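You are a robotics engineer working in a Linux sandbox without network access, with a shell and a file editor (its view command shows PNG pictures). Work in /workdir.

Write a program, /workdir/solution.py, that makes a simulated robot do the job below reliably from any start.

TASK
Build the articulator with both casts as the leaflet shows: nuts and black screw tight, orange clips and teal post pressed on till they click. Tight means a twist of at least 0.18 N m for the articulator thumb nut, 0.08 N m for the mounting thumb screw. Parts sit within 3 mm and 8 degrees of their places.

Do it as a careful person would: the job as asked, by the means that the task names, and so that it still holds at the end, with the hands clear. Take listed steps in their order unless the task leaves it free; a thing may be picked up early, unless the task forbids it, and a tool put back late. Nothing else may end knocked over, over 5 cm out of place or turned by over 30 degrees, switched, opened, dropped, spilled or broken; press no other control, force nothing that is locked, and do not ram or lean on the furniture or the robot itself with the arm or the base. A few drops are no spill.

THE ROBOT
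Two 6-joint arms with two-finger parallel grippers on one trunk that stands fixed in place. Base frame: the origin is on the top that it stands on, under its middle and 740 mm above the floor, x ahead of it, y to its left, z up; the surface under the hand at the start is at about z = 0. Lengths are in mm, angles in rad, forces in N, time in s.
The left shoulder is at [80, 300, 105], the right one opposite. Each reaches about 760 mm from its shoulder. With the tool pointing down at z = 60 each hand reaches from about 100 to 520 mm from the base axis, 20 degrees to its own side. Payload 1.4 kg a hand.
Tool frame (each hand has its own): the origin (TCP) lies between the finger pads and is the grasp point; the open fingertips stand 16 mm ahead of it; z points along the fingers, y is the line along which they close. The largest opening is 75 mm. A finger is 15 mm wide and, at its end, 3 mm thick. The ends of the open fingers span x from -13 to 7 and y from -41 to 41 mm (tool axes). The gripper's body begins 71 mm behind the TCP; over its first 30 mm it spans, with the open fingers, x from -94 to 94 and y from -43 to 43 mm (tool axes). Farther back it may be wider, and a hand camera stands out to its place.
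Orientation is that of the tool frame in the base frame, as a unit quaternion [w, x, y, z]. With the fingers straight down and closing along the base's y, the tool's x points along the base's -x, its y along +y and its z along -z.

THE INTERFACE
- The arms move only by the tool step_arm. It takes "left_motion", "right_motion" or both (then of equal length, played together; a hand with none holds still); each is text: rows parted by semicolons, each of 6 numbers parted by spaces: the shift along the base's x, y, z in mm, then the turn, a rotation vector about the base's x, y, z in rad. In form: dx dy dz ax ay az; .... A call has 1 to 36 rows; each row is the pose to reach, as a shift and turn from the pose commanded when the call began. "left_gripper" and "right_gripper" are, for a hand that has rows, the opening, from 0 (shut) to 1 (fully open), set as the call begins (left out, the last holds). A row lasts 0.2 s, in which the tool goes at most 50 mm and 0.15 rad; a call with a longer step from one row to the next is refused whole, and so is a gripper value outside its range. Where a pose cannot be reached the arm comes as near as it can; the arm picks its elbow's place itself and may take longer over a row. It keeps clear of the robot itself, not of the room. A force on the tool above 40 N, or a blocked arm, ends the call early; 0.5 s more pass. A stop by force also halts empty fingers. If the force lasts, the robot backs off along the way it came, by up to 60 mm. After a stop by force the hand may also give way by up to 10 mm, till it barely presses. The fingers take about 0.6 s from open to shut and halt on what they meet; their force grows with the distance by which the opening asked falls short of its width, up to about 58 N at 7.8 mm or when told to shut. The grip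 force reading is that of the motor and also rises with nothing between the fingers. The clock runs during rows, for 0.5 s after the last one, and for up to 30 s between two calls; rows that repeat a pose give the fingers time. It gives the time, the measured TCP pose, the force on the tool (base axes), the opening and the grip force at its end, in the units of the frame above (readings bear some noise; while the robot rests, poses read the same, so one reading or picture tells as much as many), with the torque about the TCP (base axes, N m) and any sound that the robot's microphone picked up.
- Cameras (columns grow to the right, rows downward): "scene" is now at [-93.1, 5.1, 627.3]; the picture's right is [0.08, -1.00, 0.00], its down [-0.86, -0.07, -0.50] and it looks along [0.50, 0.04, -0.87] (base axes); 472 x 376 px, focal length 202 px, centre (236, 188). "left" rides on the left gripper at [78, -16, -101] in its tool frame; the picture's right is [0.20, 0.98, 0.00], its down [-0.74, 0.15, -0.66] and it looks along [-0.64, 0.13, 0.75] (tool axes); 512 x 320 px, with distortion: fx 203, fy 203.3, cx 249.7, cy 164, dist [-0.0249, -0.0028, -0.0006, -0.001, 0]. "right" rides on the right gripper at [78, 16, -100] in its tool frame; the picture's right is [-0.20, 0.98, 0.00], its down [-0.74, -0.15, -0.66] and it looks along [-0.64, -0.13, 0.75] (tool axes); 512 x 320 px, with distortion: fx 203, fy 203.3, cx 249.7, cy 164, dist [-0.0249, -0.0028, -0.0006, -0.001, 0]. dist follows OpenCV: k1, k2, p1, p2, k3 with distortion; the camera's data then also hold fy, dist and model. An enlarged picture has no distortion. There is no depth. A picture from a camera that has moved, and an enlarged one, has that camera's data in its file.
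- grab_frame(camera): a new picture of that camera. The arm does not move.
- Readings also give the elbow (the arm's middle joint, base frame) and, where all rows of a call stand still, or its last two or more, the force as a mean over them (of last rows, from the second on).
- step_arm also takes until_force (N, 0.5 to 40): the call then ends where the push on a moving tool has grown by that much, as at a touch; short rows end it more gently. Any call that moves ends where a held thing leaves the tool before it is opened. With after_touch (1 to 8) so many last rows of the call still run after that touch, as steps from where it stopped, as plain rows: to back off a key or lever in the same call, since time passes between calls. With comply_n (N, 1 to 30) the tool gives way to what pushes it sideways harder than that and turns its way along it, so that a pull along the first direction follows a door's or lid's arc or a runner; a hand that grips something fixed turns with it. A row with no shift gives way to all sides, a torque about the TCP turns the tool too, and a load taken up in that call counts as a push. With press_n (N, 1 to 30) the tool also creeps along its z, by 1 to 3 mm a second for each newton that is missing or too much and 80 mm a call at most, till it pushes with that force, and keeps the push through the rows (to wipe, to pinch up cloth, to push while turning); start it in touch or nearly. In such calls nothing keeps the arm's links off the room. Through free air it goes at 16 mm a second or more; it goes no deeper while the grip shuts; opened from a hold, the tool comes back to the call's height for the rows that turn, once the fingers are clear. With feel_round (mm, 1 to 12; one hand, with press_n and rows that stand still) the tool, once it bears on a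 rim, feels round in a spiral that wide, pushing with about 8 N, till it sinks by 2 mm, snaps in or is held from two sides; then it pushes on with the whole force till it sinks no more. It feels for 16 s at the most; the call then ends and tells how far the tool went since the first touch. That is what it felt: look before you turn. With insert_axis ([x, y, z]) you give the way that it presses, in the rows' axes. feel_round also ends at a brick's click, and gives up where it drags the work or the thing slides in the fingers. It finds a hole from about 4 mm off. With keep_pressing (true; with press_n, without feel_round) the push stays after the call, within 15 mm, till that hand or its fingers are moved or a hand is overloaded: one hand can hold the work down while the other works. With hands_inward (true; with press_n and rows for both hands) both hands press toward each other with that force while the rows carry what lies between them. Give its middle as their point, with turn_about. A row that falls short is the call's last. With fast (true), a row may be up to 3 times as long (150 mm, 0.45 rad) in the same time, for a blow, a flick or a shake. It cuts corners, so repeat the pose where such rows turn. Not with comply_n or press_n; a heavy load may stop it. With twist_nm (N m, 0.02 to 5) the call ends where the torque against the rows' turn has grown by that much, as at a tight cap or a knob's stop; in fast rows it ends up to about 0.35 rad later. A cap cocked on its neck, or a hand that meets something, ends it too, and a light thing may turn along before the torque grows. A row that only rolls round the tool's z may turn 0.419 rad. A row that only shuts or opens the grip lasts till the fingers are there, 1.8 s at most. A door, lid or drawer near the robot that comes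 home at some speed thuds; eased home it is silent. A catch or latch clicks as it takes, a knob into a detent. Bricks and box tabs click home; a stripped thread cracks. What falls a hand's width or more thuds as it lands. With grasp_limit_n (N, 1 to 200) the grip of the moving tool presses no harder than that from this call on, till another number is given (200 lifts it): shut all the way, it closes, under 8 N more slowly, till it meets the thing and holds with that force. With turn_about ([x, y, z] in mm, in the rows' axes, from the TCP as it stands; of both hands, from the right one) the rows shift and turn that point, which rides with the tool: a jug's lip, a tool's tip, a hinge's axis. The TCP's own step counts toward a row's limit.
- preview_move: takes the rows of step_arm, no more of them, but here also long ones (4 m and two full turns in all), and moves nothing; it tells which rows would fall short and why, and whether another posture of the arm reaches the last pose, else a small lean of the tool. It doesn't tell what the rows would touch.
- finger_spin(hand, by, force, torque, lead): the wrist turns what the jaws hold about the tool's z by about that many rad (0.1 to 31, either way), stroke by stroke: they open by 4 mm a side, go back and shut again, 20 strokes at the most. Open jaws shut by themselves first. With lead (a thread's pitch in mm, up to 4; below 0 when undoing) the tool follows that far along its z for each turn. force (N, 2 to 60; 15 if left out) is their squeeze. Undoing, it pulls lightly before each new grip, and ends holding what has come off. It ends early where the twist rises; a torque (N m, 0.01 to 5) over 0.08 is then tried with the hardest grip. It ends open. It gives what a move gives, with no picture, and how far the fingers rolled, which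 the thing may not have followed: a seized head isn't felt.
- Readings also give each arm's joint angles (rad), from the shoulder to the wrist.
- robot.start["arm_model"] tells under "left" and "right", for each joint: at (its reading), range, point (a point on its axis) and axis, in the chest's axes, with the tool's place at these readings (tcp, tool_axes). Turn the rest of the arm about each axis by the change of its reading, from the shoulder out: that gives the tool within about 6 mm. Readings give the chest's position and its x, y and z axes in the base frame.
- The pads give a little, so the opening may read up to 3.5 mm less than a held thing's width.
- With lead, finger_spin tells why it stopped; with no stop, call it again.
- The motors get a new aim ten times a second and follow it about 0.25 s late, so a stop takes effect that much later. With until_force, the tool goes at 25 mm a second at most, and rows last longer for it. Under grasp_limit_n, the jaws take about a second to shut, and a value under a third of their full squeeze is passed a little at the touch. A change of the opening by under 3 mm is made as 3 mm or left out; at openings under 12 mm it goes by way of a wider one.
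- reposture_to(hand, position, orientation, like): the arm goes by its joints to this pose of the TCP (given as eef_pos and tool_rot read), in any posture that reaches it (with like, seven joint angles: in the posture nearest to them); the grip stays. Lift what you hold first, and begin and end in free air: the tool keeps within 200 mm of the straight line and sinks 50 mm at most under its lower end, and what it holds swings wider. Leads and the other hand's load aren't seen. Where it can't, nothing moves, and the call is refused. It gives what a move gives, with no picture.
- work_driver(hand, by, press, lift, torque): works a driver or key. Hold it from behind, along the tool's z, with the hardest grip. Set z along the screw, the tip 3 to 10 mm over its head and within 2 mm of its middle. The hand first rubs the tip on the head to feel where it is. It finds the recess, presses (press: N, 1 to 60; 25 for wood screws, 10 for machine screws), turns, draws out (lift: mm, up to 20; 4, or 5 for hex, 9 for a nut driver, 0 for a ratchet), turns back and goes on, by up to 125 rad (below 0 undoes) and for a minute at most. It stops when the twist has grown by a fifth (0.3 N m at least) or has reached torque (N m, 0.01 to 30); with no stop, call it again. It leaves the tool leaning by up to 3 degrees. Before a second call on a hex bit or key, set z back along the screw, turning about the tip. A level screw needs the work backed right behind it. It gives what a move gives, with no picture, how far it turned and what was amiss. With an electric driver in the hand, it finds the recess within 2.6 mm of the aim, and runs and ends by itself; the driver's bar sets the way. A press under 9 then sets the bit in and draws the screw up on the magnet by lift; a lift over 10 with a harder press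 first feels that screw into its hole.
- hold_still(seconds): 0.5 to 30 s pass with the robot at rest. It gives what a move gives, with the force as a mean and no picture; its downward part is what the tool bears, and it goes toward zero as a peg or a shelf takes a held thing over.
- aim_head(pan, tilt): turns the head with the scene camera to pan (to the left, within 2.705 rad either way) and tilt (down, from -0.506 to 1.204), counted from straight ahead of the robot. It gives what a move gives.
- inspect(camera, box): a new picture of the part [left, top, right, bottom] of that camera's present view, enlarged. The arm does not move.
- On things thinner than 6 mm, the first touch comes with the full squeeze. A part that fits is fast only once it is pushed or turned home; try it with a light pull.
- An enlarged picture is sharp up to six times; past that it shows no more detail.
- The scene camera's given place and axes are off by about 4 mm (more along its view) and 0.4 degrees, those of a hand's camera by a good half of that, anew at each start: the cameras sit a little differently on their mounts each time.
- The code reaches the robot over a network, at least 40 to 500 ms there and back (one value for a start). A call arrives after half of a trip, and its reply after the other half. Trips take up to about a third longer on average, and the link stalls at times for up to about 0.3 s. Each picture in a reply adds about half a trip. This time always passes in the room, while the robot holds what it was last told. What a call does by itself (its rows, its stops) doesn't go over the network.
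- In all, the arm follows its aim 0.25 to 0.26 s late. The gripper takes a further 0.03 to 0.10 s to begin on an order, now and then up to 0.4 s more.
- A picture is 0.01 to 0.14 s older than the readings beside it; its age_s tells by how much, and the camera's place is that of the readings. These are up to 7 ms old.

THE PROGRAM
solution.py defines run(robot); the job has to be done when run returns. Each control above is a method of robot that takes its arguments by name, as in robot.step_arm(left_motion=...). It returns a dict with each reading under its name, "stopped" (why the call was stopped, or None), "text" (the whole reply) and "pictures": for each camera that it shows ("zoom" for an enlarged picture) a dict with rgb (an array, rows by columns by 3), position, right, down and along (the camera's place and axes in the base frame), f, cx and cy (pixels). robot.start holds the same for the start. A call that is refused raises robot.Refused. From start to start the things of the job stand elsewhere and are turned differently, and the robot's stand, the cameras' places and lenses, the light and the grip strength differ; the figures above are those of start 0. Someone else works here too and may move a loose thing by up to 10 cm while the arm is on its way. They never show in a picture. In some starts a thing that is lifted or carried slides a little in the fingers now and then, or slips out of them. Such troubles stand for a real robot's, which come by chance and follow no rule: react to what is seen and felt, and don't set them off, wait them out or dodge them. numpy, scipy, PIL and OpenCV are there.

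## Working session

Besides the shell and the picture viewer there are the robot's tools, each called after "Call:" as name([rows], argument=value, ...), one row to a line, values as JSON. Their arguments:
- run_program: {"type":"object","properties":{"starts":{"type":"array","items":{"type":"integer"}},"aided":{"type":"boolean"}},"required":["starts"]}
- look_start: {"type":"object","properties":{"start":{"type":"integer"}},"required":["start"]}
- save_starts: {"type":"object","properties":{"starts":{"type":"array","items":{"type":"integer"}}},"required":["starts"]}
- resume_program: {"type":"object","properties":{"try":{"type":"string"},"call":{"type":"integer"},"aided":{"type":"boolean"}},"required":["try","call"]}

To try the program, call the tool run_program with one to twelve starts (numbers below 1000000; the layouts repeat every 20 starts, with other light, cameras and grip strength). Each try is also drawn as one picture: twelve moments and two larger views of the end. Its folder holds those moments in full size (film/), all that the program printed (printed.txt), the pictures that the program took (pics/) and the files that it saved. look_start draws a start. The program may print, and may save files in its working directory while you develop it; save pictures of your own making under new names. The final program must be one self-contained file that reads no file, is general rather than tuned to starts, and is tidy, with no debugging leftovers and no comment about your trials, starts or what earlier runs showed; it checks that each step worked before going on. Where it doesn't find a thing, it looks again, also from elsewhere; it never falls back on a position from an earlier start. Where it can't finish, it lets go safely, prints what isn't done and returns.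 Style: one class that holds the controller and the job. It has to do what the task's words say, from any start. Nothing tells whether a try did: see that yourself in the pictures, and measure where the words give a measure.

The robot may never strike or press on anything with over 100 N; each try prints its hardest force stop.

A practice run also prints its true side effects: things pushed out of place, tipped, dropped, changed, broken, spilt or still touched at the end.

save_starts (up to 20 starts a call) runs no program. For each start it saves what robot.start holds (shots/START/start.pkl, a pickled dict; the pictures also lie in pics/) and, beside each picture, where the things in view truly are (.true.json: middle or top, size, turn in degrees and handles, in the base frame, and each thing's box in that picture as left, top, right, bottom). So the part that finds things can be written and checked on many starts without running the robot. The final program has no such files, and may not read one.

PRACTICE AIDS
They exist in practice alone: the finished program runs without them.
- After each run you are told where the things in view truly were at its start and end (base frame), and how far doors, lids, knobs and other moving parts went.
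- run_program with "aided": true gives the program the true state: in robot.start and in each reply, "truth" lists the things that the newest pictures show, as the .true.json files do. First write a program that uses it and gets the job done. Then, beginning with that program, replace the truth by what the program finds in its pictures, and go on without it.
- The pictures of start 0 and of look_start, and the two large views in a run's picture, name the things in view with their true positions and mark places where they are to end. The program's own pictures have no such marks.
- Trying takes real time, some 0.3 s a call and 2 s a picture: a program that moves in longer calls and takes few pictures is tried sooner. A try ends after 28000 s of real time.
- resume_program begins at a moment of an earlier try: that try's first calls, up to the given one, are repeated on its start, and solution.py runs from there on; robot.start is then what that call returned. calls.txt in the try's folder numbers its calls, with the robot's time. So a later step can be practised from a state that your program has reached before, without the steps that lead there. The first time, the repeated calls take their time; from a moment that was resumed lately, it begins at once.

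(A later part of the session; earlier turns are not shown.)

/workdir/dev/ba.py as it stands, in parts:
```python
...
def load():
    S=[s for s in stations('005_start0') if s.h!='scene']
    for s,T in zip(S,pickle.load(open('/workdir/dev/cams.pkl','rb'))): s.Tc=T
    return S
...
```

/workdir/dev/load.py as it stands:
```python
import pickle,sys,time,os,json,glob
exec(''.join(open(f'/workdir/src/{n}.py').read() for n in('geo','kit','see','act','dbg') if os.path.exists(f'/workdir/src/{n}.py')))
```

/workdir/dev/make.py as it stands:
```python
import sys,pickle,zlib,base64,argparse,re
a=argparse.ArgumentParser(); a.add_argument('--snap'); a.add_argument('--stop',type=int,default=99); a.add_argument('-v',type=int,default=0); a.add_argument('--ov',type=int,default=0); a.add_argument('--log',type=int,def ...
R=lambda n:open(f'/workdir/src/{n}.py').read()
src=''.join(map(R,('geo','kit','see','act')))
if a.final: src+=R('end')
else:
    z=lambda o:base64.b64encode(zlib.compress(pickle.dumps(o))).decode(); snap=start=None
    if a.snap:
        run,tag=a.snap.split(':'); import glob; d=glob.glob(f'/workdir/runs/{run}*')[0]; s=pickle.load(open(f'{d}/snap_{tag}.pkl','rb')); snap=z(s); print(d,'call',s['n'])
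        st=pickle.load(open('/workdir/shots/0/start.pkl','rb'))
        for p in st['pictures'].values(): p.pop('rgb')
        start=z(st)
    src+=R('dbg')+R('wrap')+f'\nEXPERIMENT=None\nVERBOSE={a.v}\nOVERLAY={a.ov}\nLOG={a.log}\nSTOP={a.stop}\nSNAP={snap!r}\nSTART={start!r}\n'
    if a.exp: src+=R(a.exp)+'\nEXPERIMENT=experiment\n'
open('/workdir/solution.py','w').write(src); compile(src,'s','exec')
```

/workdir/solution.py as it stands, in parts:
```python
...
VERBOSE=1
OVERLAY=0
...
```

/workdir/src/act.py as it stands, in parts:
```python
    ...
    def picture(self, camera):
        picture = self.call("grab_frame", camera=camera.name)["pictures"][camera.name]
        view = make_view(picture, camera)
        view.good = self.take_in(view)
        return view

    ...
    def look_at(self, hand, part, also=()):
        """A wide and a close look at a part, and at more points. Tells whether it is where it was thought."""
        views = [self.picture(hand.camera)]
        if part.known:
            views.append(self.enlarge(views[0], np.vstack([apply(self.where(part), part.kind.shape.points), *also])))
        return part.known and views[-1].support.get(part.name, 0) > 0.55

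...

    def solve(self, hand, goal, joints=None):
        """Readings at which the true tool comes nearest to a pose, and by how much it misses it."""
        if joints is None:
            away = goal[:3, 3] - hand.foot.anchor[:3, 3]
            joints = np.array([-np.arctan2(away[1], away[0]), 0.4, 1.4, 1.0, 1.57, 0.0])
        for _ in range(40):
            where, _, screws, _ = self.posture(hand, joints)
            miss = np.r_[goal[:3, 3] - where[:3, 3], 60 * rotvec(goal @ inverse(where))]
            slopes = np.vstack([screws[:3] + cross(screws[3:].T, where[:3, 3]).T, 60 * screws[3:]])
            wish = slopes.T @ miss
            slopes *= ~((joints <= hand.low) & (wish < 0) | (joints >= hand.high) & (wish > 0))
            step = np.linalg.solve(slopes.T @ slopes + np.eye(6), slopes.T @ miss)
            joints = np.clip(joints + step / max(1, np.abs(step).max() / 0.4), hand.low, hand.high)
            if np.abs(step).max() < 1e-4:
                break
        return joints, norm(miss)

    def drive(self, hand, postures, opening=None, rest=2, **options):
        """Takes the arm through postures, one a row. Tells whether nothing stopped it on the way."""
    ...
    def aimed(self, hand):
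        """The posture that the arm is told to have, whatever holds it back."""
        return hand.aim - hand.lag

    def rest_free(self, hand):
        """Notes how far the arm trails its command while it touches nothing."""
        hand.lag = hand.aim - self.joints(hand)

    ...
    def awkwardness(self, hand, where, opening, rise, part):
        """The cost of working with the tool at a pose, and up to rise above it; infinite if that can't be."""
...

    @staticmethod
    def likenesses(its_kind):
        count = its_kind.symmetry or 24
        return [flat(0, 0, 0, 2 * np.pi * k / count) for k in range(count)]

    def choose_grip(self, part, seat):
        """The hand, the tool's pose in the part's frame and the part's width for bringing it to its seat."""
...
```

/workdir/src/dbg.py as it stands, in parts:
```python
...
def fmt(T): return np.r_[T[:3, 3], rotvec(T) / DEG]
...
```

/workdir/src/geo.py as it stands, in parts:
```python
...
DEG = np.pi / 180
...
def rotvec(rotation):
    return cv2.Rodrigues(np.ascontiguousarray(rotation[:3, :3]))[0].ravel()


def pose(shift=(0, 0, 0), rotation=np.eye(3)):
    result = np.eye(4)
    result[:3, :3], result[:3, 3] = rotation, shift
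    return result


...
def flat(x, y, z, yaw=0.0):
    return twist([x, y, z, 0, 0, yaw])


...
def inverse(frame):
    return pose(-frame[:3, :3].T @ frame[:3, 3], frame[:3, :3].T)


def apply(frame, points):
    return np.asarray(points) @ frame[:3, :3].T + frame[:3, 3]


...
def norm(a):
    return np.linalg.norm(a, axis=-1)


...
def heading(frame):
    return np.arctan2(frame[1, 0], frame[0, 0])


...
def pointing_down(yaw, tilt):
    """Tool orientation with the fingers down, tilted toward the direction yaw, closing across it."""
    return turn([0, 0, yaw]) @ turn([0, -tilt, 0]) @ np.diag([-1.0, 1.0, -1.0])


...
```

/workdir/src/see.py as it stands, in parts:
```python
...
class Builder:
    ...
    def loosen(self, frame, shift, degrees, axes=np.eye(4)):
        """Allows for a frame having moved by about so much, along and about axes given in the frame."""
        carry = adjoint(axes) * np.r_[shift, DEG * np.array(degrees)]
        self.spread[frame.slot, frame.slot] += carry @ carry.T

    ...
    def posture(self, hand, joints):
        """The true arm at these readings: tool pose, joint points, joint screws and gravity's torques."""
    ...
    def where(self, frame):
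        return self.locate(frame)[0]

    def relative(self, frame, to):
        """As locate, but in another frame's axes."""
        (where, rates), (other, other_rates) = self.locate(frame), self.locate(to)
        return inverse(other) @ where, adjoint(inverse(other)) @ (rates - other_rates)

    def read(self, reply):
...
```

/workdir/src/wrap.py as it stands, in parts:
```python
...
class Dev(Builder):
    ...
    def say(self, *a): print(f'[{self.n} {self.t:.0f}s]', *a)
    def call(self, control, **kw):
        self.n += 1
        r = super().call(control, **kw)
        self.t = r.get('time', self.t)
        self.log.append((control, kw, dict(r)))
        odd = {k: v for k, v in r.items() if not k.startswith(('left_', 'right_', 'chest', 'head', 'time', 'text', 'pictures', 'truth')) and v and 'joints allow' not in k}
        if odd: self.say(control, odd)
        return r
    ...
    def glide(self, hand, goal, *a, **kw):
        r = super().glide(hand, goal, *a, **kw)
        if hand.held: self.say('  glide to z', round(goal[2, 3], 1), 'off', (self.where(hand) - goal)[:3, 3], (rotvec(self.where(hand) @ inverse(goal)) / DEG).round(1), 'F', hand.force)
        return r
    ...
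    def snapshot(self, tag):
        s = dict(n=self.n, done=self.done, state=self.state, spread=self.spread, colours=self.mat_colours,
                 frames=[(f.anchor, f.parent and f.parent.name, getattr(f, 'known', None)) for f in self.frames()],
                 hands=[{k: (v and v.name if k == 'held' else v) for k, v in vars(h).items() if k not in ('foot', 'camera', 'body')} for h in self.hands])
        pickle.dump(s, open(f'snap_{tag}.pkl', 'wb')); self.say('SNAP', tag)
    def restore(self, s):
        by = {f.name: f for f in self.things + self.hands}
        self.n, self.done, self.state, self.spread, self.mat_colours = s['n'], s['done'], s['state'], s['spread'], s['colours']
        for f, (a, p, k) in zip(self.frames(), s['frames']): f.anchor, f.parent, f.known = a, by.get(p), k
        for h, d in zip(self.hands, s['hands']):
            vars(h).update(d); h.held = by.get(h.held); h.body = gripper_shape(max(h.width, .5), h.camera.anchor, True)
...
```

Call:
resume_program(try="009_start0", call=145)

```text
start 0: the program ran to its end; ended at 330 s after 48 calls; force stops 0; side effects: none; picture: runs/011_start0/film.png
truly, at the start (base frame, mm): column sleeve middle [286.0, 215.0, 39.0], turned -90.0 degrees; column sleeve middle [286.0, 265.0, 39.0], turned -90.0 degrees; hinge bridge middle [233.0, 315.0, 26.0], turned 0.0 degrees; pin table middle [266.0, -395.0, 14.0], turned -90.0 degrees; lower mounting plate middle [186.0, -220.0, 16.0], turned -90.0 degrees; lower study cast middle [184.0, -310.0, 22.0], turned -90.0 degrees; upper study cast middle [270.0, -315.0, 25.0], turned -90.0 degrees; upper mounting plate middle [274.0, -225.0, 14.0], turned -90.0 degrees; upper arm middle [236.0, 385.0, 23.0], turned -90.0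 degrees; incisal pin middle [191.0, 460.0, 56.0], turned -90.0 degrees; articulator thumb nut middle [344.0, -240.0, 16.0], turned -90.0 degrees; hinge clip middle [231.0, 210.0, 15.0], turned -90.0 degrees; articulator thumb nut middle [344.0, -305.0, 16.0], turned -90.0 degrees; hinge clip middle [231.0, 262.0, 15.0], turned -90.0 degrees; rest post middle [176.0, 230.0, 22.0], turned -90.0 degrees; articulator leaflet middle [519.0, -239.0, 133.0], turned -93.0 degrees
truly, at the end (base frame, mm): column sleeve middle [310.0, 25.0, 53.0], turned -122.0 degrees; column sleeve middle [310.0, 145.0, 53.0], turned -122.0 degrees; hinge bridge middle [309.0, 85.0, 102.0], turned -90.0 degrees; pin table middle [266.0, -395.0, 14.0], turned -90.0 degrees; lower mounting plate middle [186.0, -220.0, 16.0], turned -90.0 degrees; lower study cast middle [184.0, -310.0, 22.0], turned -90.0 degrees; wax bite middle [182.0, -398.0, 13.0], turned -90.0 degrees; upper study cast middle [270.0, -315.0, 25.0], turned -90.0 degrees; upper mounting plate middle [274.0, -225.0, 14.0], turned -90.0 degrees; upper arm middle [235.0, 385.0, 23.0], turned -90.0 degrees; incisal pin middle [191.0, 460.0, 56.0], turned -90.0 degrees; articulator thumb nut middle [344.0, -240.0, 16.0], turned -90.0 degrees; hinge clip middle [231.0, 210.0, 15.0], turned -90.0 degrees; articulator thumb nut middle [310.0, 145.0, 111.0], turned 0.0 degrees; hinge clip middle [231.0, 262.0, 15.0], turned -90.0 degrees; rest post middle [176.0, 230.0, 22.0], turned -90.0 degrees
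1 -0. ]
[173 294s]   misfit 0.63 [-0.15  0.59 21.04] [-0.01  0.12  0.27]
[173 294s] SNAP a
[174 297s]   glide to z 130.5 off [-0.03 -0.85 -1.11] [ 0.1 -0.2  0.1] F [0.6 1.7 0.3]
[174 297s]    h 17 part in base [ 74.03  59.19 103.9   -0.06  -0.26  90.12]
[175 299s]   glide to z 128.5 off [ 0.02 -0.8  -0.47] [ 0.1 -0.2  0.1] F [ 0.4  1.3 -0.1]
[175 299s]    h 15 part in base [ 74.07  59.24 102.54  -0.06  -0.26  90.12]
[176 300s]   glide to z 126.5 off [-0.11 -0.83 -0.16] [ 0.1 -0.1 -0. ] F [-1.2 -1.4 -1.8]
[176 300s]    h 13 part in base [ 73.95  59.21 100.86  -0.    -0.2   89.96]
[177 302s]   glide to z 124.5 off [-0.17 -0.97  0.51] [ 0.  -0.1 -0. ] F [0.7 0.5 0.6]
[177 302s]    h 11 part in base [73.86 59.04 99.51 -0.03 -0.08 89.96]
[178 304s]   glide to z 122.5 off [ 0.52 -0.82 -0.63] [-0.1 -0.2 -0.1] F [ 0.3  1.5 -0.7]
[178 304s]    h 9 part in base [74.6  59.16 96.36 -0.2  -0.12 89.9 ]
[179 305s]   glide to z 120.5 off [ 0.42 -0.36  0.29] [ 0.1 -0.2 -0.1] F [1.3 1.6 0.4]
[179 305s]    h 7 part in base [74.49 59.68 95.31 -0.04 -0.27 89.94]
[180 306s]   glide to z 118.5 off [-0.7  -0.19  1.92] [ 0.3 -0.2 -0. ] F [1.6 1.2 0.9]
[180 306s]    h 5 part in base [73.38 59.91 94.96  0.04 -0.41 89.95]
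[181 308s]   glide to z 116.5 off [ 0.3  -0.42  4.58] [ 0.5 -0.4 -0.2] F [1.4 1.3 1. ]
[181 308s]    h 3 part in base [74.44 59.74 95.65  0.13 -0.72 89.84]
[182 310s]   glide to z 114.5 off [ 0.24 -0.52  6.26] [ 0.7 -0.5 -0.2] F [0.2 0.8 1.5]
[182 310s]    h 1 part in base [74.41 59.7  95.37  0.19 -0.96 89.84]
[183 310s]   pic r 203  [ 0.3  0.   0.1  0.   0.  -0. ] mat:97 bas:100 hol:94 bri3:81 thu4:90 upp12:80 cli13:93 cli14:90 pos15:100 inc16:93  inhand [-0.   0.  -0.   0.   0.1  0. ]
[184 310s]   pic r 1201  [-0.  -0.   0.1  0.   0.  -0. ] mat:98 bri3:92 thu4:99 upp12:80  inhand [-0.1  0.   0.   0.1  0.   0.1]
[184 310s] part in base [74.03 59.79 95.3   0.14 -0.78 90.  ]
[187 314s]   pic r 203  [ 0.2  0.1  0.1 -0.  -0.  -0. ] mat:98 bas:100 hol:100 bri3:84 thu4:90 upp12:78 cli13:100 cli14:95 pos15:100 rig:97  
[188 314s]   pic r 1220  [-0.  0.  0.  0.  0.  0.] mat:100 bri3:92 thu4:100 upp12:84 rig:100  
[188 314s] part in base [73.88 59.48 95.39  0.14 -0.01 89.94]
[192 329s]   pic l 203  [ 0.6  0.1  0.1 -0.1  0.  -0. ] mat:98 bas:75 bri3:77 thu4:94 thu5:77 upp11:92 lef:91  
[193 329s]   pic l 1218  [-0.1 -0.  -0.1 -0.   0.   0. ] mat:100 bri3:95 thu4:98 lef:100  
[193 329s] part in base [74.13 59.77 94.28  0.75  0.85 90.04]
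[193 329s] SNAP b
real time 129 cpu 11
```

```bash
cd /workdir && cat > src/x_spin.py <<'EOF'

def experiment(b):
    part = b.parts[3]; left = b.hands[0]
    T = b.where(b.base) @ flat(74, 60, 95.4)
    goal = pose(T[:3, 3] + [0, 0, 19], pointing_down(-35 * DEG, 0))
    b.rest_free(left)
    b.glide(left, goal, 3)
    b.look_at(left, part); b.say('tool in base', fmt(b.relative(left, b.base)[0]), left.joints)
    for k in range(5):
        t = b.t
        r = b.call('finger_spin', hand='left', by=6.28 if k < 2 else 12, force=15, torque=0.26, lead=1.25)
        print(r['text'][:1200] if k == 0 else r['text'][:300])
        left.aim = left.joints + left.lag
        b.loosen(part, (0.2, 0.2, 2), (0, 0, 0))
        b.look_at(left, part); b.say('part in base', fmt(b.relative(part, b.base)[0]), 'tool', fmt(b.relative(left, b.base)[0]), left.joints, left.width, 'base', fmt(b.where(b.base)))
        if r['stopped']: break
    b.snapshot('c')
EOF
python3 dev/make.py -v 0 --snap 011:b --exp x_spin --ov 1; head -3 runs/011_start0/calls.txt; tail -2 runs/011_start0/calls.txt
```

```text
/workdir/runs/011_start0 call 193
1 1.2 s aim_head
2 1.4 s grab_frame
3 1.9 s grab_frame
192 329.4 s grab_frame
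193 329.9 s inspect
```

Call:
resume_program(try="011_start0", call=193)

```text
start 0: the program ran to its end; ended at 450 s after 9 calls; force stops 0; side effects: none; picture: runs/012_start0/film.png
truly, at the start (base frame, mm): column sleeve middle [286.0, 215.0, 39.0], turned -90.0 degrees; column sleeve middle [286.0, 265.0, 39.0], turned -90.0 degrees; hinge bridge middle [233.0, 315.0, 26.0], turned 0.0 degrees; pin table middle [266.0, -395.0, 14.0], turned -90.0 degrees; lower mounting plate middle [186.0, -220.0, 16.0], turned -90.0 degrees; lower study cast middle [184.0, -310.0, 22.0], turned -90.0 degrees; upper study cast middle [270.0, -315.0, 25.0], turned -90.0 degrees; upper mounting plate middle [274.0, -225.0, 14.0], turned -90.0 degrees; upper arm middle [236.0, 385.0, 23.0], turned -90.0 degrees; incisal pin middle [191.0, 460.0, 56.0], turned -90.0 degrees; articulator thumb nut middle [344.0, -240.0, 16.0], turned -90.0 degrees; hinge clip middle [231.0, 210.0, 15.0], turned -90.0 degrees; articulator thumb nut middle [344.0, -305.0, 16.0], turned -90.0 degrees; hinge clip middle [231.0, 262.0, 15.0], turned -90.0 degrees; rest post middle [176.0, 230.0, 22.0], turned -90.0 degrees; articulator leaflet middle [519.0, -239.0, 133.0], turned -93.0 degrees
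truly, at the end (base frame, mm): column sleeve middle [310.0, 25.0, 53.0], turned -122.0 degrees; column sleeve middle [310.0, 145.0, 53.0], turned -121.0 degrees; hinge bridge middle [310.0, 85.0, 102.0], turned -90.0 degrees; pin table middle [266.0, -395.0, 14.0], turned -90.0 degrees; lower mounting plate middle [186.0, -220.0, 16.0], turned -90.0 degrees; lower study cast middle [184.0, -310.0, 22.0], turned -90.0 degrees; wax bite middle [182.0, -398.0, 13.0], turned -90.0 degrees; upper study cast middle [270.0, -315.0, 25.0], turned -90.0 degrees; upper mounting plate middle [274.0, -225.0, 14.0], turned -90.0 degrees; upper arm middle [235.0, 385.0, 23.0], turned -90.0 degrees; incisal pin middle [191.0, 460.0, 56.0], turned -90.0 degrees; articulator thumb nut middle [344.0, -240.0, 16.0], turned -90.0 degrees; hinge clip middle [231.0, 210.0, 15.0], turned -90.0 degrees; articulator thumb nut middle [310.0, 145.0, 109.0], turned 70.0 degrees; hinge clip middle [231.0, 262.0, 15.0], turned -90.0 degrees; mounting thumb screw middle [236.0, 460.0, 32.0], turned -90.0 degrees
[196 332s] tool in base [  73.76   59.35  113.46  -54.49 -171.5    -0.2 ] [ 0.61  0.2   1.59  1.27  1.6  -0.06]
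[197 402s] finger_spin {'fingers rolled': 6.283, 'strokes': 4}
time: 401.5
left_eef_pos: [313.1, 138.7, 134.2]
left_tool_rot: [0.044, 0.296, 0.954, 0.005]
left_wrist_force: [0.0, 0.4, 0.4]
left_mean force: [-0.32, 0.05, -0.17]
left_ft_torque: [0.03, 0.05, -0.01]
left_gripper_width: 75.1
left_grip_force: 0.0
left_joint angles: [0.588, 0.199, 0.0, 1.56, 1.3, 1.606, -0.014]
left_elbow: [120.1, 259.9, 364.1]
right_eef_pos: [300.4, -372.1, 163.7]
right_tool_rot: [0.108, 0.141, 0.984, -0.028]
right_wrist_force: [0.0, -0.3, 0.5]
right_mean force: [0.19, 0.06, 0.03]
right_ft_torque: [-0.03, 0.02, 0.0]
right_gripper_width: 37.3
right_grip_force: 0.1
right_joint angles: [-0.274, -0.106, 0.0, 1.758, 1.271, 1.597, 0.007]
right_elbow: [52.0, -297.8, 367.9]
chest position: [-0.0, -0.2, 104.8]
chest axes: [[1.0, 0.0, 0.0], [0.0, 1.0, 0.0], [0.0, 0.0, 1.0]]
head pan, tilt: [0.0, 1.049]
fingers rolled: 6.283
strokes: 4
[199 402s] part in base [74.15 59.83 92.35  0.89  0.46 90.09] tool [ 76.04  62.63 121.52  48.78 173.11   0.39] [ 0.59  0.2   1.56  1.3   1.61 -0.01] 75.1 base [234.44  86.58   8.04  -0.    -0.05   0.37]
[200 449s] finger_spin {'stopped': 'the grip shut on nothing', 'fingers rolled': 4.887, 'strokes': 3}
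time: 449.0
left_eef_pos: [309.0, 139.6, 135.4]
left_tool_rot: [0.036, -0.387, 0.921, -0.026]
left_wrist_force: [0.6, 0.7, -0.3]
left_mean force: [0.12, 0.05, -0.04]
left_ft_torque: [0.0, 0.02, 0.0]
left_gripper_width: 0.0
left_grip_force: 30.3
left_joint angles: [0.442, 0.056, 0.0, 1.723, 1.276, 1.
[202 449s] part in base [73.5  60.23 91.79  0.88  0.42 90.07] tool [  72.95   59.6   122.87   73.81 -163.98    1.48] [0.44 0.06 1.72 1.28 1.59 1.24] 0.0 base [234.46  86.62   8.04   0.    -0.04   0.36]
[202 449s] SNAP c
real time 126 cpu 2
```

```bash
cd /workdir && cut -c1-400 runs/012_start0/printed.txt; ls runs/012_start0
```

```text
[196 332s] tool in base [  73.76   59.35  113.46  -54.49 -171.5    -0.2 ] [ 0.61  0.2   1.59  1.27  1.6  -0.06]
[197 402s] finger_spin {'fingers rolled': 6.283, 'strokes': 4}
time: 401.5
left_eef_pos: [313.1, 138.7, 134.2]
left_tool_rot: [0.044, 0.296, 0.954, 0.005]
left_wrist_force: [0.0, 0.4, 0.4]
left_mean force: [-0.32, 0.05, -0.17]
left_ft_torque: [0.03, 0.05, -0.01]
left_gripper_width: 75.1
left_grip_force: 0.0
left_joint angles: [0.588, 0.199, 0.0, 1.56, 1.3, 1.606, -0.014]
left_elbow: [120.1, 259.9, 364.1]
right_eef_pos: [300.4, -372.1, 163.7]
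right_tool_rot: [0.108, 0.141, 0.984, -0.028]
right_wrist_force: [0.0, -0.3, 0.5]
right_mean force: [0.19, 0.06, 0.03]
right_ft_torque: [-0.03, 0.02, 0.0]
right_gripper_width: 37.3
right_grip_force: 0.1
right_joint angles: [-0.274, -0.106, 0.0, 1.758, 1.271, 1.597, 0.007]
right_elbow: [52.0, -297.8, 367.9]
chest position: [-0.0, -0.2, 104.8]
chest axes: [[1.0, 0.0, 0.0], [0.0, 1.0, 0.0], [0.0, 0.0, 1.0]]
head pan, tilt: [0.0, 1.049]
fingers rolled: 6.283
strokes: 4
[199 402s] part in base [74.15 59.83 92.35  0.89  0.46 90.09] tool [ 76.04  62.63 121.52  48.78 173.11   0.39] [ 0.59  0.2   1.56  1.3   1.61 -0.01] 75.1 base [234.44  86.58   8.04  -0.    -0.05   0.37]
[200 449s] finger_spin {'stopped': 'the grip shut on nothing', 'fingers rolled': 4.887, 'strokes': 3}
time: 449.0
left_eef_pos: [309.0, 139.6, 135.4]
left_tool_rot: [0.036, -0.387, 0.921, -0.026]
left_wrist_force: [0.6, 0.7, -0.3]
left_mean force: [0.12, 0.05, -0.04]
left_ft_torque: [0.0, 0.02, 0.0]
left_gripper_width: 0.0
left_grip_force: 30.3
left_joint angles: [0.442, 0.056, 0.0, 1.723, 1.276, 1.
[202 449s] part in base [73.5  60.23 91.79  0.88  0.42 90.07] tool [  72.95   59.6   122.87   73.81 -163.98    1.48] [0.44 0.06 1.72 1.28 1.59 1.24] 0.0 base [234.46  86.62   8.04   0.    -0.04   0.36]
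[202 449s] SNAP c
real time 126 cpu 2
calls.txt
film
film.png
ov_0195.jpg
ov_0196.jpg
ov_0198.jpg
ov_0199.jpg
ov_0201.jpg
ov_0202.jpg
pics
printed.txt
snap_c.pkl
solution.py
```

```bash
cd /workdir && python3 - <<'EOF'
s=open('src/act.py').read()
s=s.replace('''miss = np.r_[goal[:3, 3] - where[:3, 3], 60 * rotvec(goal @ inverse(where))]''','''miss = np.r_[goal[:3, 3] - where[:3, 3], 20 * rotvec(goal @ inverse(where))]''')
s=s.replace('''where[:3, 3]).T, 60 * screws[3:]])''','''where[:3, 3]).T, 20 * screws[3:]])''')
s=s.replace('''        return joints, norm(miss)
''','''        return joints, norm(miss[:3]) + norm(miss[3:]) / 20 / DEG
''')
s=s.replace('''"""Readings at which the true tool comes nearest to a pose, and by how much it misses it."""''','''"""Readings at which the true tool comes nearest to a pose, and its miss in mm plus degrees."""''')
open('src/act.py','w').write(s)
EOF
cat > dev/snapl.py <<'EOF'
exec(open('/workdir/dev/load.py').read())
SNAP=None;VERBOSE=0;OVERLAY=0
exec(open('/workdir/src/wrap.py').read())
def snap(run,tag):
    d=glob.glob(f'/workdir/runs/{run}*')[0]
    b=Dev(Record(start=pickle.load(open('/workdir/shots/0/start.pkl','rb')))); b.restore(pickle.load(open(f'{d}/snap_{tag}.pkl','rb'))); return b
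EOF
cat > dev/t5.py <<'EOF'
exec(open('/workdir/dev/snapl.py').read())
b=snap('011','b')
for h in b.hands: print(h.name, b.state[h.offset]/DEG, b.state[h.sag]/DEG, h.low/DEG, h.high/DEG, 'lag', h.lag/DEG)
for (x,y,z) in ((74,60,107),(74,-60,107),(0,0,118)):
  c=apply(b.where(b.base),[x,y,z])
  for h in b.hands:
    a=c[:2]-h.foot.anchor[:2,3]; y0=np.arctan2(a[1],a[0]); out=[]
    for d in range(135,-136,-15):
        g=pose(c,pointing_down(y0+d*DEG,0)); j,m=b.solve(h,g); w=b.posture(h,j)[0]
        out.append(f'{d}:{m:.1f}/{b.awkwardness(h,w,40,0,b.parts[3]):.0f}')
    print((x,y),h.name,' '.join(out))
EOF
python3 dev/t5.py
```

```text
left [-1.4   0.4  -0.48  4.35 -2.72  1.74] [0.   0.04 0.09 0.32 1.05 0.  ] [-145.71  -85.71    4.29  -85.71    4.29 -115.71] [170.71 115.71 172.71  85.71 175.71 115.71] lag [ 0.28  0.06  0.17 -0.19  0.33  0.27]
right [-0.27  0.29 -0.85  4.41 -1.3  -1.05] [0.   0.05 0.1  0.42 1.26 0.  ] [-145.71  -85.71    4.29  -85.71    4.29 -115.71] [170.71 115.71 172.71  85.71 175.71 115.71] lag [-0.24 -0.4   0.38 -0.47  0.2  -0.33]
(74, 60) left 135:9.5/13 120:0.0/7 105:0.0/3 90:0.0/3 75:0.0/3 60:0.0/3 45:0.0/3 30:0.0/3 15:0.0/3 0:0.0/4 -15:0.0/3 -30:0.0/4 -45:0.0/3 -60:0.0/2 -75:0.0/3 -90:0.0/5 -105:0.0/4 -120:0.0/10 -135:10.2/15
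(74, 60) right 135:101.3/inf 120:112.4/inf 105:121.4/inf 90:131.2/inf 75:141.5/inf 60:152.1/inf 45:15.9/16 30:30.5/6 15:38.2/10 0:39.0/11 -15:34.5/inf -30:31.6/inf -45:15.5/inf -60:13.4/inf -75:18.0/8 -90:11.8/5 -105:11.2/10 -120:15.7/23 -135:39.5/26
(74, -60) left 135:11.7/14 120:0.0/11 105:0.0/6 90:0.0/5 75:0.0/5 60:0.0/4 45:0.0/5 30:0.0/5 15:0.0/6 0:0.0/6 -15:0.0/5 -30:0.0/5 -45:0.0/4 -60:0.0/4 -75:0.0/4 -90:0.0/4 -105:0.0/4 -120:0.0/12 -135:12.3/14
(74, -60) right 135:92.8/inf 120:101.6/inf 105:109.0/inf 90:117.5/inf 75:0.0/8 60:0.0/9 45:0.0/10 30:0.0/11 15:0.1/13 0:0.2/14 -15:0.0/14 -30:0.0/12 -45:0.0/10 -60:0.0/8 -75:0.0/7 -90:0.0/6 -105:0.0/6 -120:1.1/15 -135:15.1/15
(0, 0) left 135:9.6/11 120:0.0/6 105:0.0/2 90:0.0/1 75:0.0/1 60:0.0/1 45:0.0/1 30:0.0/1 15:0.0/1 0:0.0/1 -15:0.0/1 -30:0.0/1 -45:0.0/1 -60:0.0/1 -75:0.0/1 -90:0.0/1 -105:0.0/2 -120:0.0/6 -135:9.2/11
(0, 0) right 135:94.6/inf 120:103.8/inf 105:127.1/inf 90:180.2/27 75:130.3/inf 60:140.4/inf 45:27.3/11 30:37.1/11 15:43.3/11 0:45.0/11 -15:42.0/11 -30:4.5/11 -45:2.8/11 -60:11.8/11 -75:0.0/11 -90:0.0/9 -105:0.0/7 -120:1.5/15 -135:15.6/15
```

```bash
cd /workdir && python3 - <<'EOF'
s=open('src/act.py').read()
s=s.replace('''            away = goal[:3, 3] - hand.foot.anchor[:3, 3]
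            joints = np.array([-np.arctan2(away[1], away[0]), 0.4, 1.4, 1.0, 1.57, 0.0])
''','''            bearing = self.bearing(hand, goal)
            roll = (bearing - heading(goal)) % (2 * np.pi) - np.pi
            joints = np.clip([-bearing, 0.4, 1.4, 1.0, 1.57, roll], hand.low, hand.high)
''')
s=s.replace('''    def solve(self, hand, goal, joints=None):''','''    @staticmethod
    def bearing(hand, where):
        away = where[:2, 3] - hand.foot.anchor[:2, 3]
        return np.arctan2(away[1], away[0])

    def solve(self, hand, goal, joints=None):''')
open('src/act.py','w').write(s)
EOF
cat > src/x_spin.py <<'EOF'

def sweep(b, hand, centre, a0, a1, step=0.14):
    out, j = [], None
    for a in np.linspace(a0, a1, 2 + int(abs(a1 - a0) / step)):
        j = b.solve(hand, pose(centre, pointing_down(a, 0)), j)[0]; out.append(j)
    return out
def tq(b): return np.array(b.log[-1][2]['left_ft_torque']), b.log[-1][2]['left_wrist_force'], b.log[-1][2]['left_grip_force']
def experiment(b):
    part = b.parts[3]; hand = b.hands[0]
    b.rest_free(hand)
    y0 = b.bearing(hand, b.where(part)); a0, a1 = y0 + 100 * DEG, y0 - 100 * DEG
    cen = lambda: apply(b.where(b.base), [74, 60, 108])
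    b.glide(hand, pose(cen(), pointing_down(y0, 0)), 3)
    b.drive(hand, sweep(b, hand, cen(), y0, a0), 40)
    for k in range(14):
        b.loosen(part, (0.1, 0.1, 1), (0, 0, 0)); b.loosen(b.base, (0.3, 0.3, 0), (0, 0, 0.3))
        b.look_at(hand, part); b.rest_free(hand)
        b.say('nut z', round(b.relative(part, b.base)[0][2, 3], 2), 'tool', b.relative(hand, b.base)[0][:3, 3], 'base', fmt(b.where(b.base))[[0, 1, 5]])
        ps = sweep(b, hand, cen(), a0, a1)
        b.drive(hand, ps[:1], 0, rest=6, grasp_limit_n=15)
        b.say('   shut', hand.width, tq(b))
        ok = b.drive(hand, ps, rest=1, twist_nm=0.12)
        b.say('   rolled', ok, round(hand.joints[5], 2), tq(b), 'tool', b.relative(hand, b.base)[0][:3, 3], 'lag', (hand.aim - hand.joints) / DEG)
        if not ok: break
        b.drive(hand, ps[-1:] * 2 + ps[::-1], 40, rest=1)
    b.look_at(hand, part)
    b.say('nut z', round(b.relative(part, b.base)[0][2, 3], 2), 'tool', b.relative(hand, b.base)[0][:3, 3], 'base', fmt(b.where(b.base))[[0, 1, 5]])
    b.snapshot('c')
EOF
python3 dev/make.py -v 0 --snap 011:b --exp x_spin --ov 1
```

```text
/workdir/runs/011_start0 call 193
```

Call:
resume_program(try="011_start0", call=193)

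```text
start 0: the program ran to its end; ended at 338 s after 5 calls; force stops 0; side effects: none; picture: runs/013_start0/film.png
truly, at the start (base frame, mm): column sleeve middle [286.0, 215.0, 39.0], turned -90.0 degrees; column sleeve middle [286.0, 265.0, 39.0], turned -90.0 degrees; hinge bridge middle [233.0, 315.0, 26.0], turned 0.0 degrees; pin table middle [266.0, -395.0, 14.0], turned -90.0 degrees; lower mounting plate middle [186.0, -220.0, 16.0], turned -90.0 degrees; lower study cast middle [184.0, -310.0, 22.0], turned -90.0 degrees; upper study cast middle [270.0, -315.0, 25.0], turned -90.0 degrees; upper mounting plate middle [274.0, -225.0, 14.0], turned -90.0 degrees; upper arm middle [236.0, 385.0, 23.0], turned -90.0 degrees; incisal pin middle [191.0, 460.0, 56.0], turned -90.0 degrees; articulator thumb nut middle [344.0, -240.0, 16.0], turned -90.0 degrees; hinge clip middle [231.0, 210.0, 15.0], turned -90.0 degrees; articulator thumb nut middle [344.0, -305.0, 16.0], turned -90.0 degrees; hinge clip middle [231.0, 262.0, 15.0], turned -90.0 degrees; rest post middle [176.0, 230.0, 22.0], turned -90.0 degrees; articulator leaflet middle [519.0, -239.0, 133.0], turned -93.0 degrees
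truly, at the end (base frame, mm): column sleeve middle [310.0, 25.0, 53.0], turned -122.0 degrees; column sleeve middle [310.0, 145.0, 53.0], turned -122.0 degrees; hinge bridge middle [309.0, 85.0, 102.0], turned -90.0 degrees; pin table middle [266.0, -395.0, 14.0], turned -90.0 degrees; lower mounting plate middle [186.0, -220.0, 16.0], turned -90.0 degrees; lower study cast middle [184.0, -310.0, 22.0], turned -90.0 degrees; wax bite middle [182.0, -398.0, 13.0], turned -90.0 degrees; upper study cast middle [270.0, -315.0, 25.0], turned -90.0 degrees; upper mounting plate middle [274.0, -225.0, 14.0], turned -90.0 degrees; upper arm middle [235.0, 385.0, 23.0], turned -90.0 degrees; incisal pin middle [191.0, 460.0, 56.0], turned -90.0 degrees; articulator thumb nut middle [344.0, -240.0, 16.0], turned -90.0 degrees; hinge clip middle [231.0, 210.0, 15.0], turned -90.0 degrees; articulator thumb nut middle [310.0, 145.0, 111.0], turned 0.0 degrees; hinge clip middle [231.0, 262.0, 15.0], turned -90.0 degrees; rest post middle [176.0, 230.0, 22.0], turned -90.0 degrees
[197 337s] nut z 95.07 tool [ 74.74  56.47 106.23] base [234.33  86.75   0.39]
Traceback (most recent call last):
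  File "solution.py", line 1327, in run
    try: (EXPERIMENT or Dev.work)(b)
         ~~~~~~~~~~~~~~~~~~~~~~~~^^^
  File "solution.py", line 1359, in experiment
    b.drive(hand, ps[:1], 0, rest=6, grasp_limit_n=15)
    ~~~~~~~^^^^^^^^^^^^^^^^^^^^^^^^^^^^^^^^^^^^^^^^^^^
  File "solution.py", line 981, in drive
    reply = self.call("step_arm", **{hand.name + "_motion": text}, **options)
  File "solution.py", line 1261, in call
    r = super().call(control, **kw)
  File "solution.py", line 596, in call
    reply = getattr(self.robot, control)(**arguments)
Refused: row 1 steps farther than a row can; nothing moved

[198 337s] SNAP fail
real time 6 cpu 1
```

```bash
cd /workdir && cut -c1-250 runs/013_start0/printed.txt
```

```text
[197 337s] nut z 95.07 tool [ 74.74  56.47 106.23] base [234.33  86.75   0.39]
Traceback (most recent call last):
  File "solution.py", line 1327, in run
    try: (EXPERIMENT or Dev.work)(b)
         ~~~~~~~~~~~~~~~~~~~~~~~~^^^
  File "solution.py", line 1359, in experiment
    b.drive(hand, ps[:1], 0, rest=6, grasp_limit_n=15)
    ~~~~~~~^^^^^^^^^^^^^^^^^^^^^^^^^^^^^^^^^^^^^^^^^^^
  File "solution.py", line 981, in drive
    reply = self.call("step_arm", **{hand.name + "_motion": text}, **options)
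  File "solution.py", line 1261, in call
    r = super().call(control, **kw)
  File "solution.py", line 596, in call
    reply = getattr(self.robot, control)(**arguments)
Refused: row 1 steps farther than a row can; nothing moved

[198 337s] SNAP fail
real time 6 cpu 1
```

```bash
cd /workdir && sed -i 's/roll = (bearing - heading(goal)) % (2 \* np.pi) - np.pi/roll = (heading(goal) - bearing) % (2 * np.pi) - np.pi/' src/act.py && python3 dev/t6.py && python3 dev/make.py -v 0 --snap 011:b --exp x_spin --ov 1
```

```text
[0.45 0.02 1.82 1.23 1.61 1.58] [0.45 0.01 1.83 1.22 1.61 1.59] [-0.34 -0.63  0.57 -0.05  0.03  0.2 ]
(array([0.44, 0.01, 1.83, 1.23, 1.6 , 1.58]), np.float64(0.008719350062736652))
/workdir/runs/011_start0 call 193
```

Call:
resume_program(try="011_start0", call=193)

```text
start 0: the program ran to its end; ended at 529 s after 79 calls; force stops 0; side effects: ar nut1 is still touched; picture: runs/014_start0/film.png
truly, at the start (base frame, mm): column sleeve middle [286.0, 215.0, 39.0], turned -90.0 degrees; column sleeve middle [286.0, 265.0, 39.0], turned -90.0 degrees; hinge bridge middle [233.0, 315.0, 26.0], turned 0.0 degrees; pin table middle [266.0, -395.0, 14.0], turned -90.0 degrees; lower mounting plate middle [186.0, -220.0, 16.0], turned -90.0 degrees; lower study cast middle [184.0, -310.0, 22.0], turned -90.0 degrees; upper study cast middle [270.0, -315.0, 25.0], turned -90.0 degrees; upper mounting plate middle [274.0, -225.0, 14.0], turned -90.0 degrees; upper arm middle [236.0, 385.0, 23.0], turned -90.0 degrees; incisal pin middle [191.0, 460.0, 56.0], turned -90.0 degrees; articulator thumb nut middle [344.0, -240.0, 16.0], turned -90.0 degrees; hinge clip middle [231.0, 210.0, 15.0], turned -90.0 degrees; articulator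 thumb nut middle [344.0, -305.0, 16.0], turned -90.0 degrees; hinge clip middle [231.0, 262.0, 15.0], turned -90.0 degrees; rest post middle [176.0, 230.0, 22.0], turned -90.0 degrees; articulator leaflet middle [519.0, -239.0, 133.0], turned -93.0 degrees
truly, at the end (base frame, mm): column sleeve middle [311.0, 25.0, 53.0], turned -122.0 degrees; column sleeve middle [310.0, 145.0, 53.0], turned -122.0 degrees; hinge bridge middle [310.0, 85.0, 102.0], turned -90.0 degrees; pin table middle [266.0, -395.0, 14.0], turned -90.0 degrees; lower mounting plate middle [186.0, -220.0, 16.0], turned -90.0 degrees; lower study cast middle [184.0, -310.0, 22.0], turned -90.0 degrees; wax bite middle [182.0, -398.0, 13.0], turned -90.0 degrees; upper study cast middle [270.0, -315.0, 25.0], turned -90.0 degrees; upper mounting plate middle [274.0, -225.0, 14.0], turned -90.0 degrees; upper arm middle [236.0, 385.0, 23.0], turned -90.0 degrees; articulator thumb nut middle [344.0, -240.0, 16.0], turned -90.0 degrees; hinge clip middle [231.0, 210.0, 15.0], turned -90.0 degrees; articulator thumb nut middle [310.0, 145.0, 103.0], turned -3.0 degrees; hinge clip middle [231.0, 262.0, 15.0], turned -90.0 degrees; rest post middle [176.0, 230.0, 22.0], turned -90.0 degrees; articulator base middle [243.0, 85.0, 61.0], turned -90.0 degrees
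s]    shut 27.2 (array([-0.02, -0.03,  0.01]), [-0.6, -0.3, 0.0], 15.6)
[228 420s]    rolled True -1.59 (array([-0.11, -0.1 , -0.02]), [-1.6, 1.9, -1.9], 15.5) tool [ 73.12  59.62 107.43] lag [ 0.13 -0.47  0.35 -0.31  0.74 -0.4 ]
[232 427s] nut z 91.97 tool [ 73.75  59.75 107.27] base [234.71  87.37   0.58]
[233 430s]    shut 26.5 (array([-0.03, -0.01,  0.03]), [-0.4, -0.5, 0.6], 15.2)
[235 437s]    rolled True -1.59 (array([-0.11, -0.06,  0.09]), [2.1, -1.3, 1.8], 12.5) tool [ 73.06  59.42 108.22] lag [ 0.19 -0.52  0.38 -0.35  0.98 -0.36]
[239 445s] nut z 91.29 tool [ 74.59  59.44 109.15] base [234.71  87.38   0.65]
[240 448s]    shut 27.2 (array([ 0.02,  0.02, -0.02]), [-0.5, -0.6, 0.6], 11.5)
[242 456s]    rolled True -1.59 (array([ 0.  ,  0.08, -0.02]), [-1.3, 0.4, -0.6], 11.2) tool [ 71.48  57.86 107.06] lag [-0.25 -0.37  0.3  -0.2   1.08 -0.67]
[246 463s] nut z 90.88 tool [ 74.33  60.64 108.33] base [234.82  87.48   0.67]
[247 466s]    shut 27.4 (array([-0.04,  0.  , -0.02]), [0.4, 0.3, 0.2], 14.0)
[249 474s]    rolled True -1.59 (array([0.04, 0.12, 0.01]), [1.4, -0.6, 0.4], 13.7) tool [ 72.5   58.25 106.86] lag [-0.09 -0.51  0.4  -0.14  0.7  -0.45]
[253 482s] nut z 89.26 tool [ 73.34  60.7  107.43] base [234.69  86.92   0.37]
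[254 484s]    shut 26.3 (array([-0.04, -0.14,  0.03]), [-1.4, 0.0, -0.5], 15.9)
[256 491s]    rolled True -1.59 (array([-0.03,  0.01,  0.06]), [1.0, -0.4, -0.1], 11.8) tool [ 72.79  59.52 107.43] lag [ 0.11 -0.59  0.53 -0.44  0.59 -0.54]
[260 499s] nut z 88.11 tool [ 75.14  58.88 107.23] base [234.67  86.94   0.37]
[261 502s]    shut 27.2 (array([ 0.01,  0.12, -0.03]), [0.8, -1.4, 1.6], 13.5)
[263 511s]    rolled True -1.6 (array([ 0.04,  0.15, -0.02]), [0.7, -0.1, 0.9], 11.9) tool [ 73.03  59.19 107.74] lag [ 0.04 -0.22  0.11  0.28  0.69 -0.28]
[267 518s] nut z 87.6 tool [ 72.67  60.16 108.44] base [234.84  86.72   0.25]
[268 522s]    shut 27.0 (array([-0.03, -0.06,  0.01]), [-0.9, -1.2, -0.1], 15.5)
[270 528s] step_arm {'stopped': 'stopped in row 7 (left hand): the torque grew by the amount asked; the commanded pose is now the measured one', 'stopped in row 7 (left hand)': 'the torque grew by the amount asked; the commanded pose is now the measured one'}
[270 528s]    rolled False -1.56 (array([-0.06, -0.11,  0.01]), [-1.6, 2.1, -2.7], 15.4) tool [ 72.11  60.64 106.94] lag [-0.23 -0.28  0.18  0.02  0.02  0.16]
[272 528s] nut z 87.76 tool [ 73.29  60.87 107.85] base [234.84  86.87   0.25]
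[272 528s] SNAP c
real time 540 cpu 6
```

```bash
cd /workdir && cut -c1-250 runs/014_start0/printed.txt
```

```text
[197 337s] nut z 94.88 tool [ 73.87  57.03 105.69] base [234.48  86.78   0.35]
[198 340s]    shut 25.6 (array([0.  , 0.01, 0.03]), [0.5, -0.3, 0.4], 16.9)
[200 348s]    rolled True -1.59 (array([0.06, 0.08, 0.  ]), [0.0, 0.9, -1.3], 16.6) tool [ 72.86  60.31 107.55] lag [ 0.04 -0.3   0.14  0.12  0.8  -0.38]
[204 356s] nut z 94.57 tool [ 72.97  60.52 107.7 ] base [234.53  86.97   0.48]
[205 359s]    shut 27.4 (array([ 0.02, -0.01, -0.05]), [-0.4, -0.4, -0.9], 15.2)
[207 367s]    rolled True -1.59 (array([0.02, 0.12, 0.01]), [1.6, -1.0, -0.3], 14.9) tool [ 73.32  59.64 107.75] lag [ 0.11 -0.45  0.27 -0.2   0.8  -0.23]
[211 375s] nut z 94.1 tool [ 75.35  59.65 108.85] base [234.53  87.13   0.5 ]
[212 378s]    shut 26.5 (array([ 0.02, -0.01,  0.02]), [-0.2, -0.1, 0.0], 16.4)
[214 385s]    rolled True -1.59 (array([0.08, 0.09, 0.03]), [1.5, -1.6, -0.1], 14.6) tool [ 72.59  59.47 106.94] lag [-0.04 -0.43  0.2   0.06  0.61 -0.4 ]
[218 393s] nut z 94.1 tool [ 72.4   60.19 108.18] base [234.53  87.13   0.5 ]
[219 396s]    shut 27.0 (array([ 0.02, -0.01,  0.02]), [-1.0, -0.6, -0.2], 9.6)
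[221 402s]    rolled True -1.59 (array([0.02, 0.07, 0.02]), [-0.1, 0.4, 0.8], 9.7) tool [ 71.78  58.63 107.37] lag [-0.22 -0.45  0.45 -0.6   0.89 -0.67]
[225 410s] nut z 92.83 tool [ 74.54  59.9  107.8 ] base [234.68  87.27   0.6 ]
[226 413s]    shut 27.2 (array([-0.02, -0.03,  0.01]), [-0.6, -0.3, 0.0], 15.6)
[228 420s]    rolled True -1.59 (array([-0.11, -0.1 , -0.02]), [-1.6, 1.9, -1.9], 15.5) tool [ 73.12  59.62 107.43] lag [ 0.13 -0.47  0.35 -0.31  0.74 -0.4 ]
[232 427s] nut z 91.97 tool [ 73.75  59.75 107.27] base [234.71  87.37   0.58]
[233 430s]    shut 26.5 (array([-0.03, -0.01,  0.03]), [-0.4, -0.5, 0.6], 15.2)
[235 437s]    rolled True -1.59 (array([-0.11, -0.06,  0.09]), [2.1, -1.3, 1.8], 12.5) tool [ 73.06  59.42 108.22] lag [ 0.19 -0.52  0.38 -0.35  0.98 -0.36]
[239 445s] nut z 91.29 tool [ 74.59  59.44 109.15] base [234.71  87.38   0.65]
[240 448s]    shut 27.2 (array([ 0.02,  0.02, -0.02]), [-0.5, -0.6, 0.6], 11.5)
[242 456s]    rolled True -1.59 (array([ 0.  ,  0.08, -0.02]), [-1.3, 0.4, -0.6], 11.2) tool [ 71.48  57.86 107.06] lag [-0.25 -0.37  0.3  -0.2   1.08 -0.67]
[246 463s] nut z 90.88 tool [ 74.33  60.64 108.33] base [234.82  87.48   0.67]
[247 466s]    shut 27.4 (array([-0.04,  0.  , -0.02]), [0.4, 0.3, 0.2], 14.0)
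[249 474s]    rolled True -1.59 (array([0.04, 0.12, 0.01]), [1.4, -0.6, 0.4], 13.7) tool [ 72.5   58.25 106.86] lag [-0.09 -0.51  0.4  -0.14  0.7  -0.45]
[253 482s] nut z 89.26 tool [ 73.34  60.7  107.43] base [234.69  86.92   0.37]
[254 484s]    shut 26.3 (array([-0.04, -0.14,  0.03]), [-1.4, 0.0, -0.5], 15.9)
[256 491s]    rolled True -1.59 (array([-0.03,  0.01,  0.06]), [1.0, -0.4, -0.1], 11.8) tool [ 72.79  59.52 107.43] lag [ 0.11 -0.59  0.53 -0.44  0.59 -0.54]
[260 499s] nut z 88.11 tool [ 75.14  58.88 107.23] base [234.67  86.94   0.37]
[261 502s]    shut 27.2 (array([ 0.01,  0.12, -0.03]), [0.8, -1.4, 1.6], 13.5)
[263 511s]    rolled True -1.6 (array([ 0.04,  0.15, -0.02]), [0.7, -0.1, 0.9], 11.9) tool [ 73.03  59.19 107.74] lag [ 0.04 -0.22  0.11  0.28  0.69 -0.28]
[267 518s] nut z 87.6 tool [ 72.67  60.16 108.44] base [234.84  86.72   0.25]
[268 522s]    shut 27.0 (array([-0.03, -0.06,  0.01]), [-0.9, -1.2, -0.1], 15.5)
[270 528s] step_arm {'stopped': 'stopped in row 7 (left hand): the torque grew by the amount asked; the commanded pose is now the measured one', 'stopped in row 7 (left hand)': 'the torque grew by the amount asked; the commanded pose is now the measu
[270 528s]    rolled False -1.56 (array([-0.06, -0.11,  0.01]), [-1.6, 2.1, -2.7], 15.4) tool [ 72.11  60.64 106.94] lag [-0.23 -0.28  0.18  0.02  0.02  0.16]
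[272 528s] nut z 87.76 tool [ 73.29  60.87 107.85] base [234.84  86.87   0.25]
[272 528s] SNAP c
real time 540 cpu 6
```

```bash
cd /workdir && cat > src/x_t.py <<'EOF'

def tq(b): return np.array(b.log[-1][2]['left_ft_torque']), b.log[-1][2]['left_wrist_force'], b.log[-1][2]['left_grip_force']
def experiment(b):
    part = b.parts[3]; hand = b.hands[0]
    b.drive(hand, [b.aimed(hand)], 0, rest=3, grasp_limit_n=45)
    T = b.where(hand); cen = apply(b.where(b.base), [74, 60, 108]); j0 = hand.joints[5]
    for k in range(1, 15):
        G = pose(cen) @ flat(0, 0, 0, -1.5 * k * DEG) @ pose(-cen) @ T
        b.drive(hand, [b.solve(hand, G, b.aimed(hand))[0]], rest=2)
        b.say(k * 1.5, 'J6', round((hand.joints[5] - j0) / DEG, 2), 'lag', (hand.aim - hand.joints) / DEG, tq(b), hand.width)
        if k % 4 == 0:
            b.loosen(b.base, (1, 1, 0), (0, 0, 1)); b.picture(hand.camera); b.say('base', fmt(b.where(b.base))[[0, 1, 5]])
EOF
python3 dev/make.py -v 0 --snap 014:c --exp x_t
```

```text
/workdir/runs/014_start0 call 272
```

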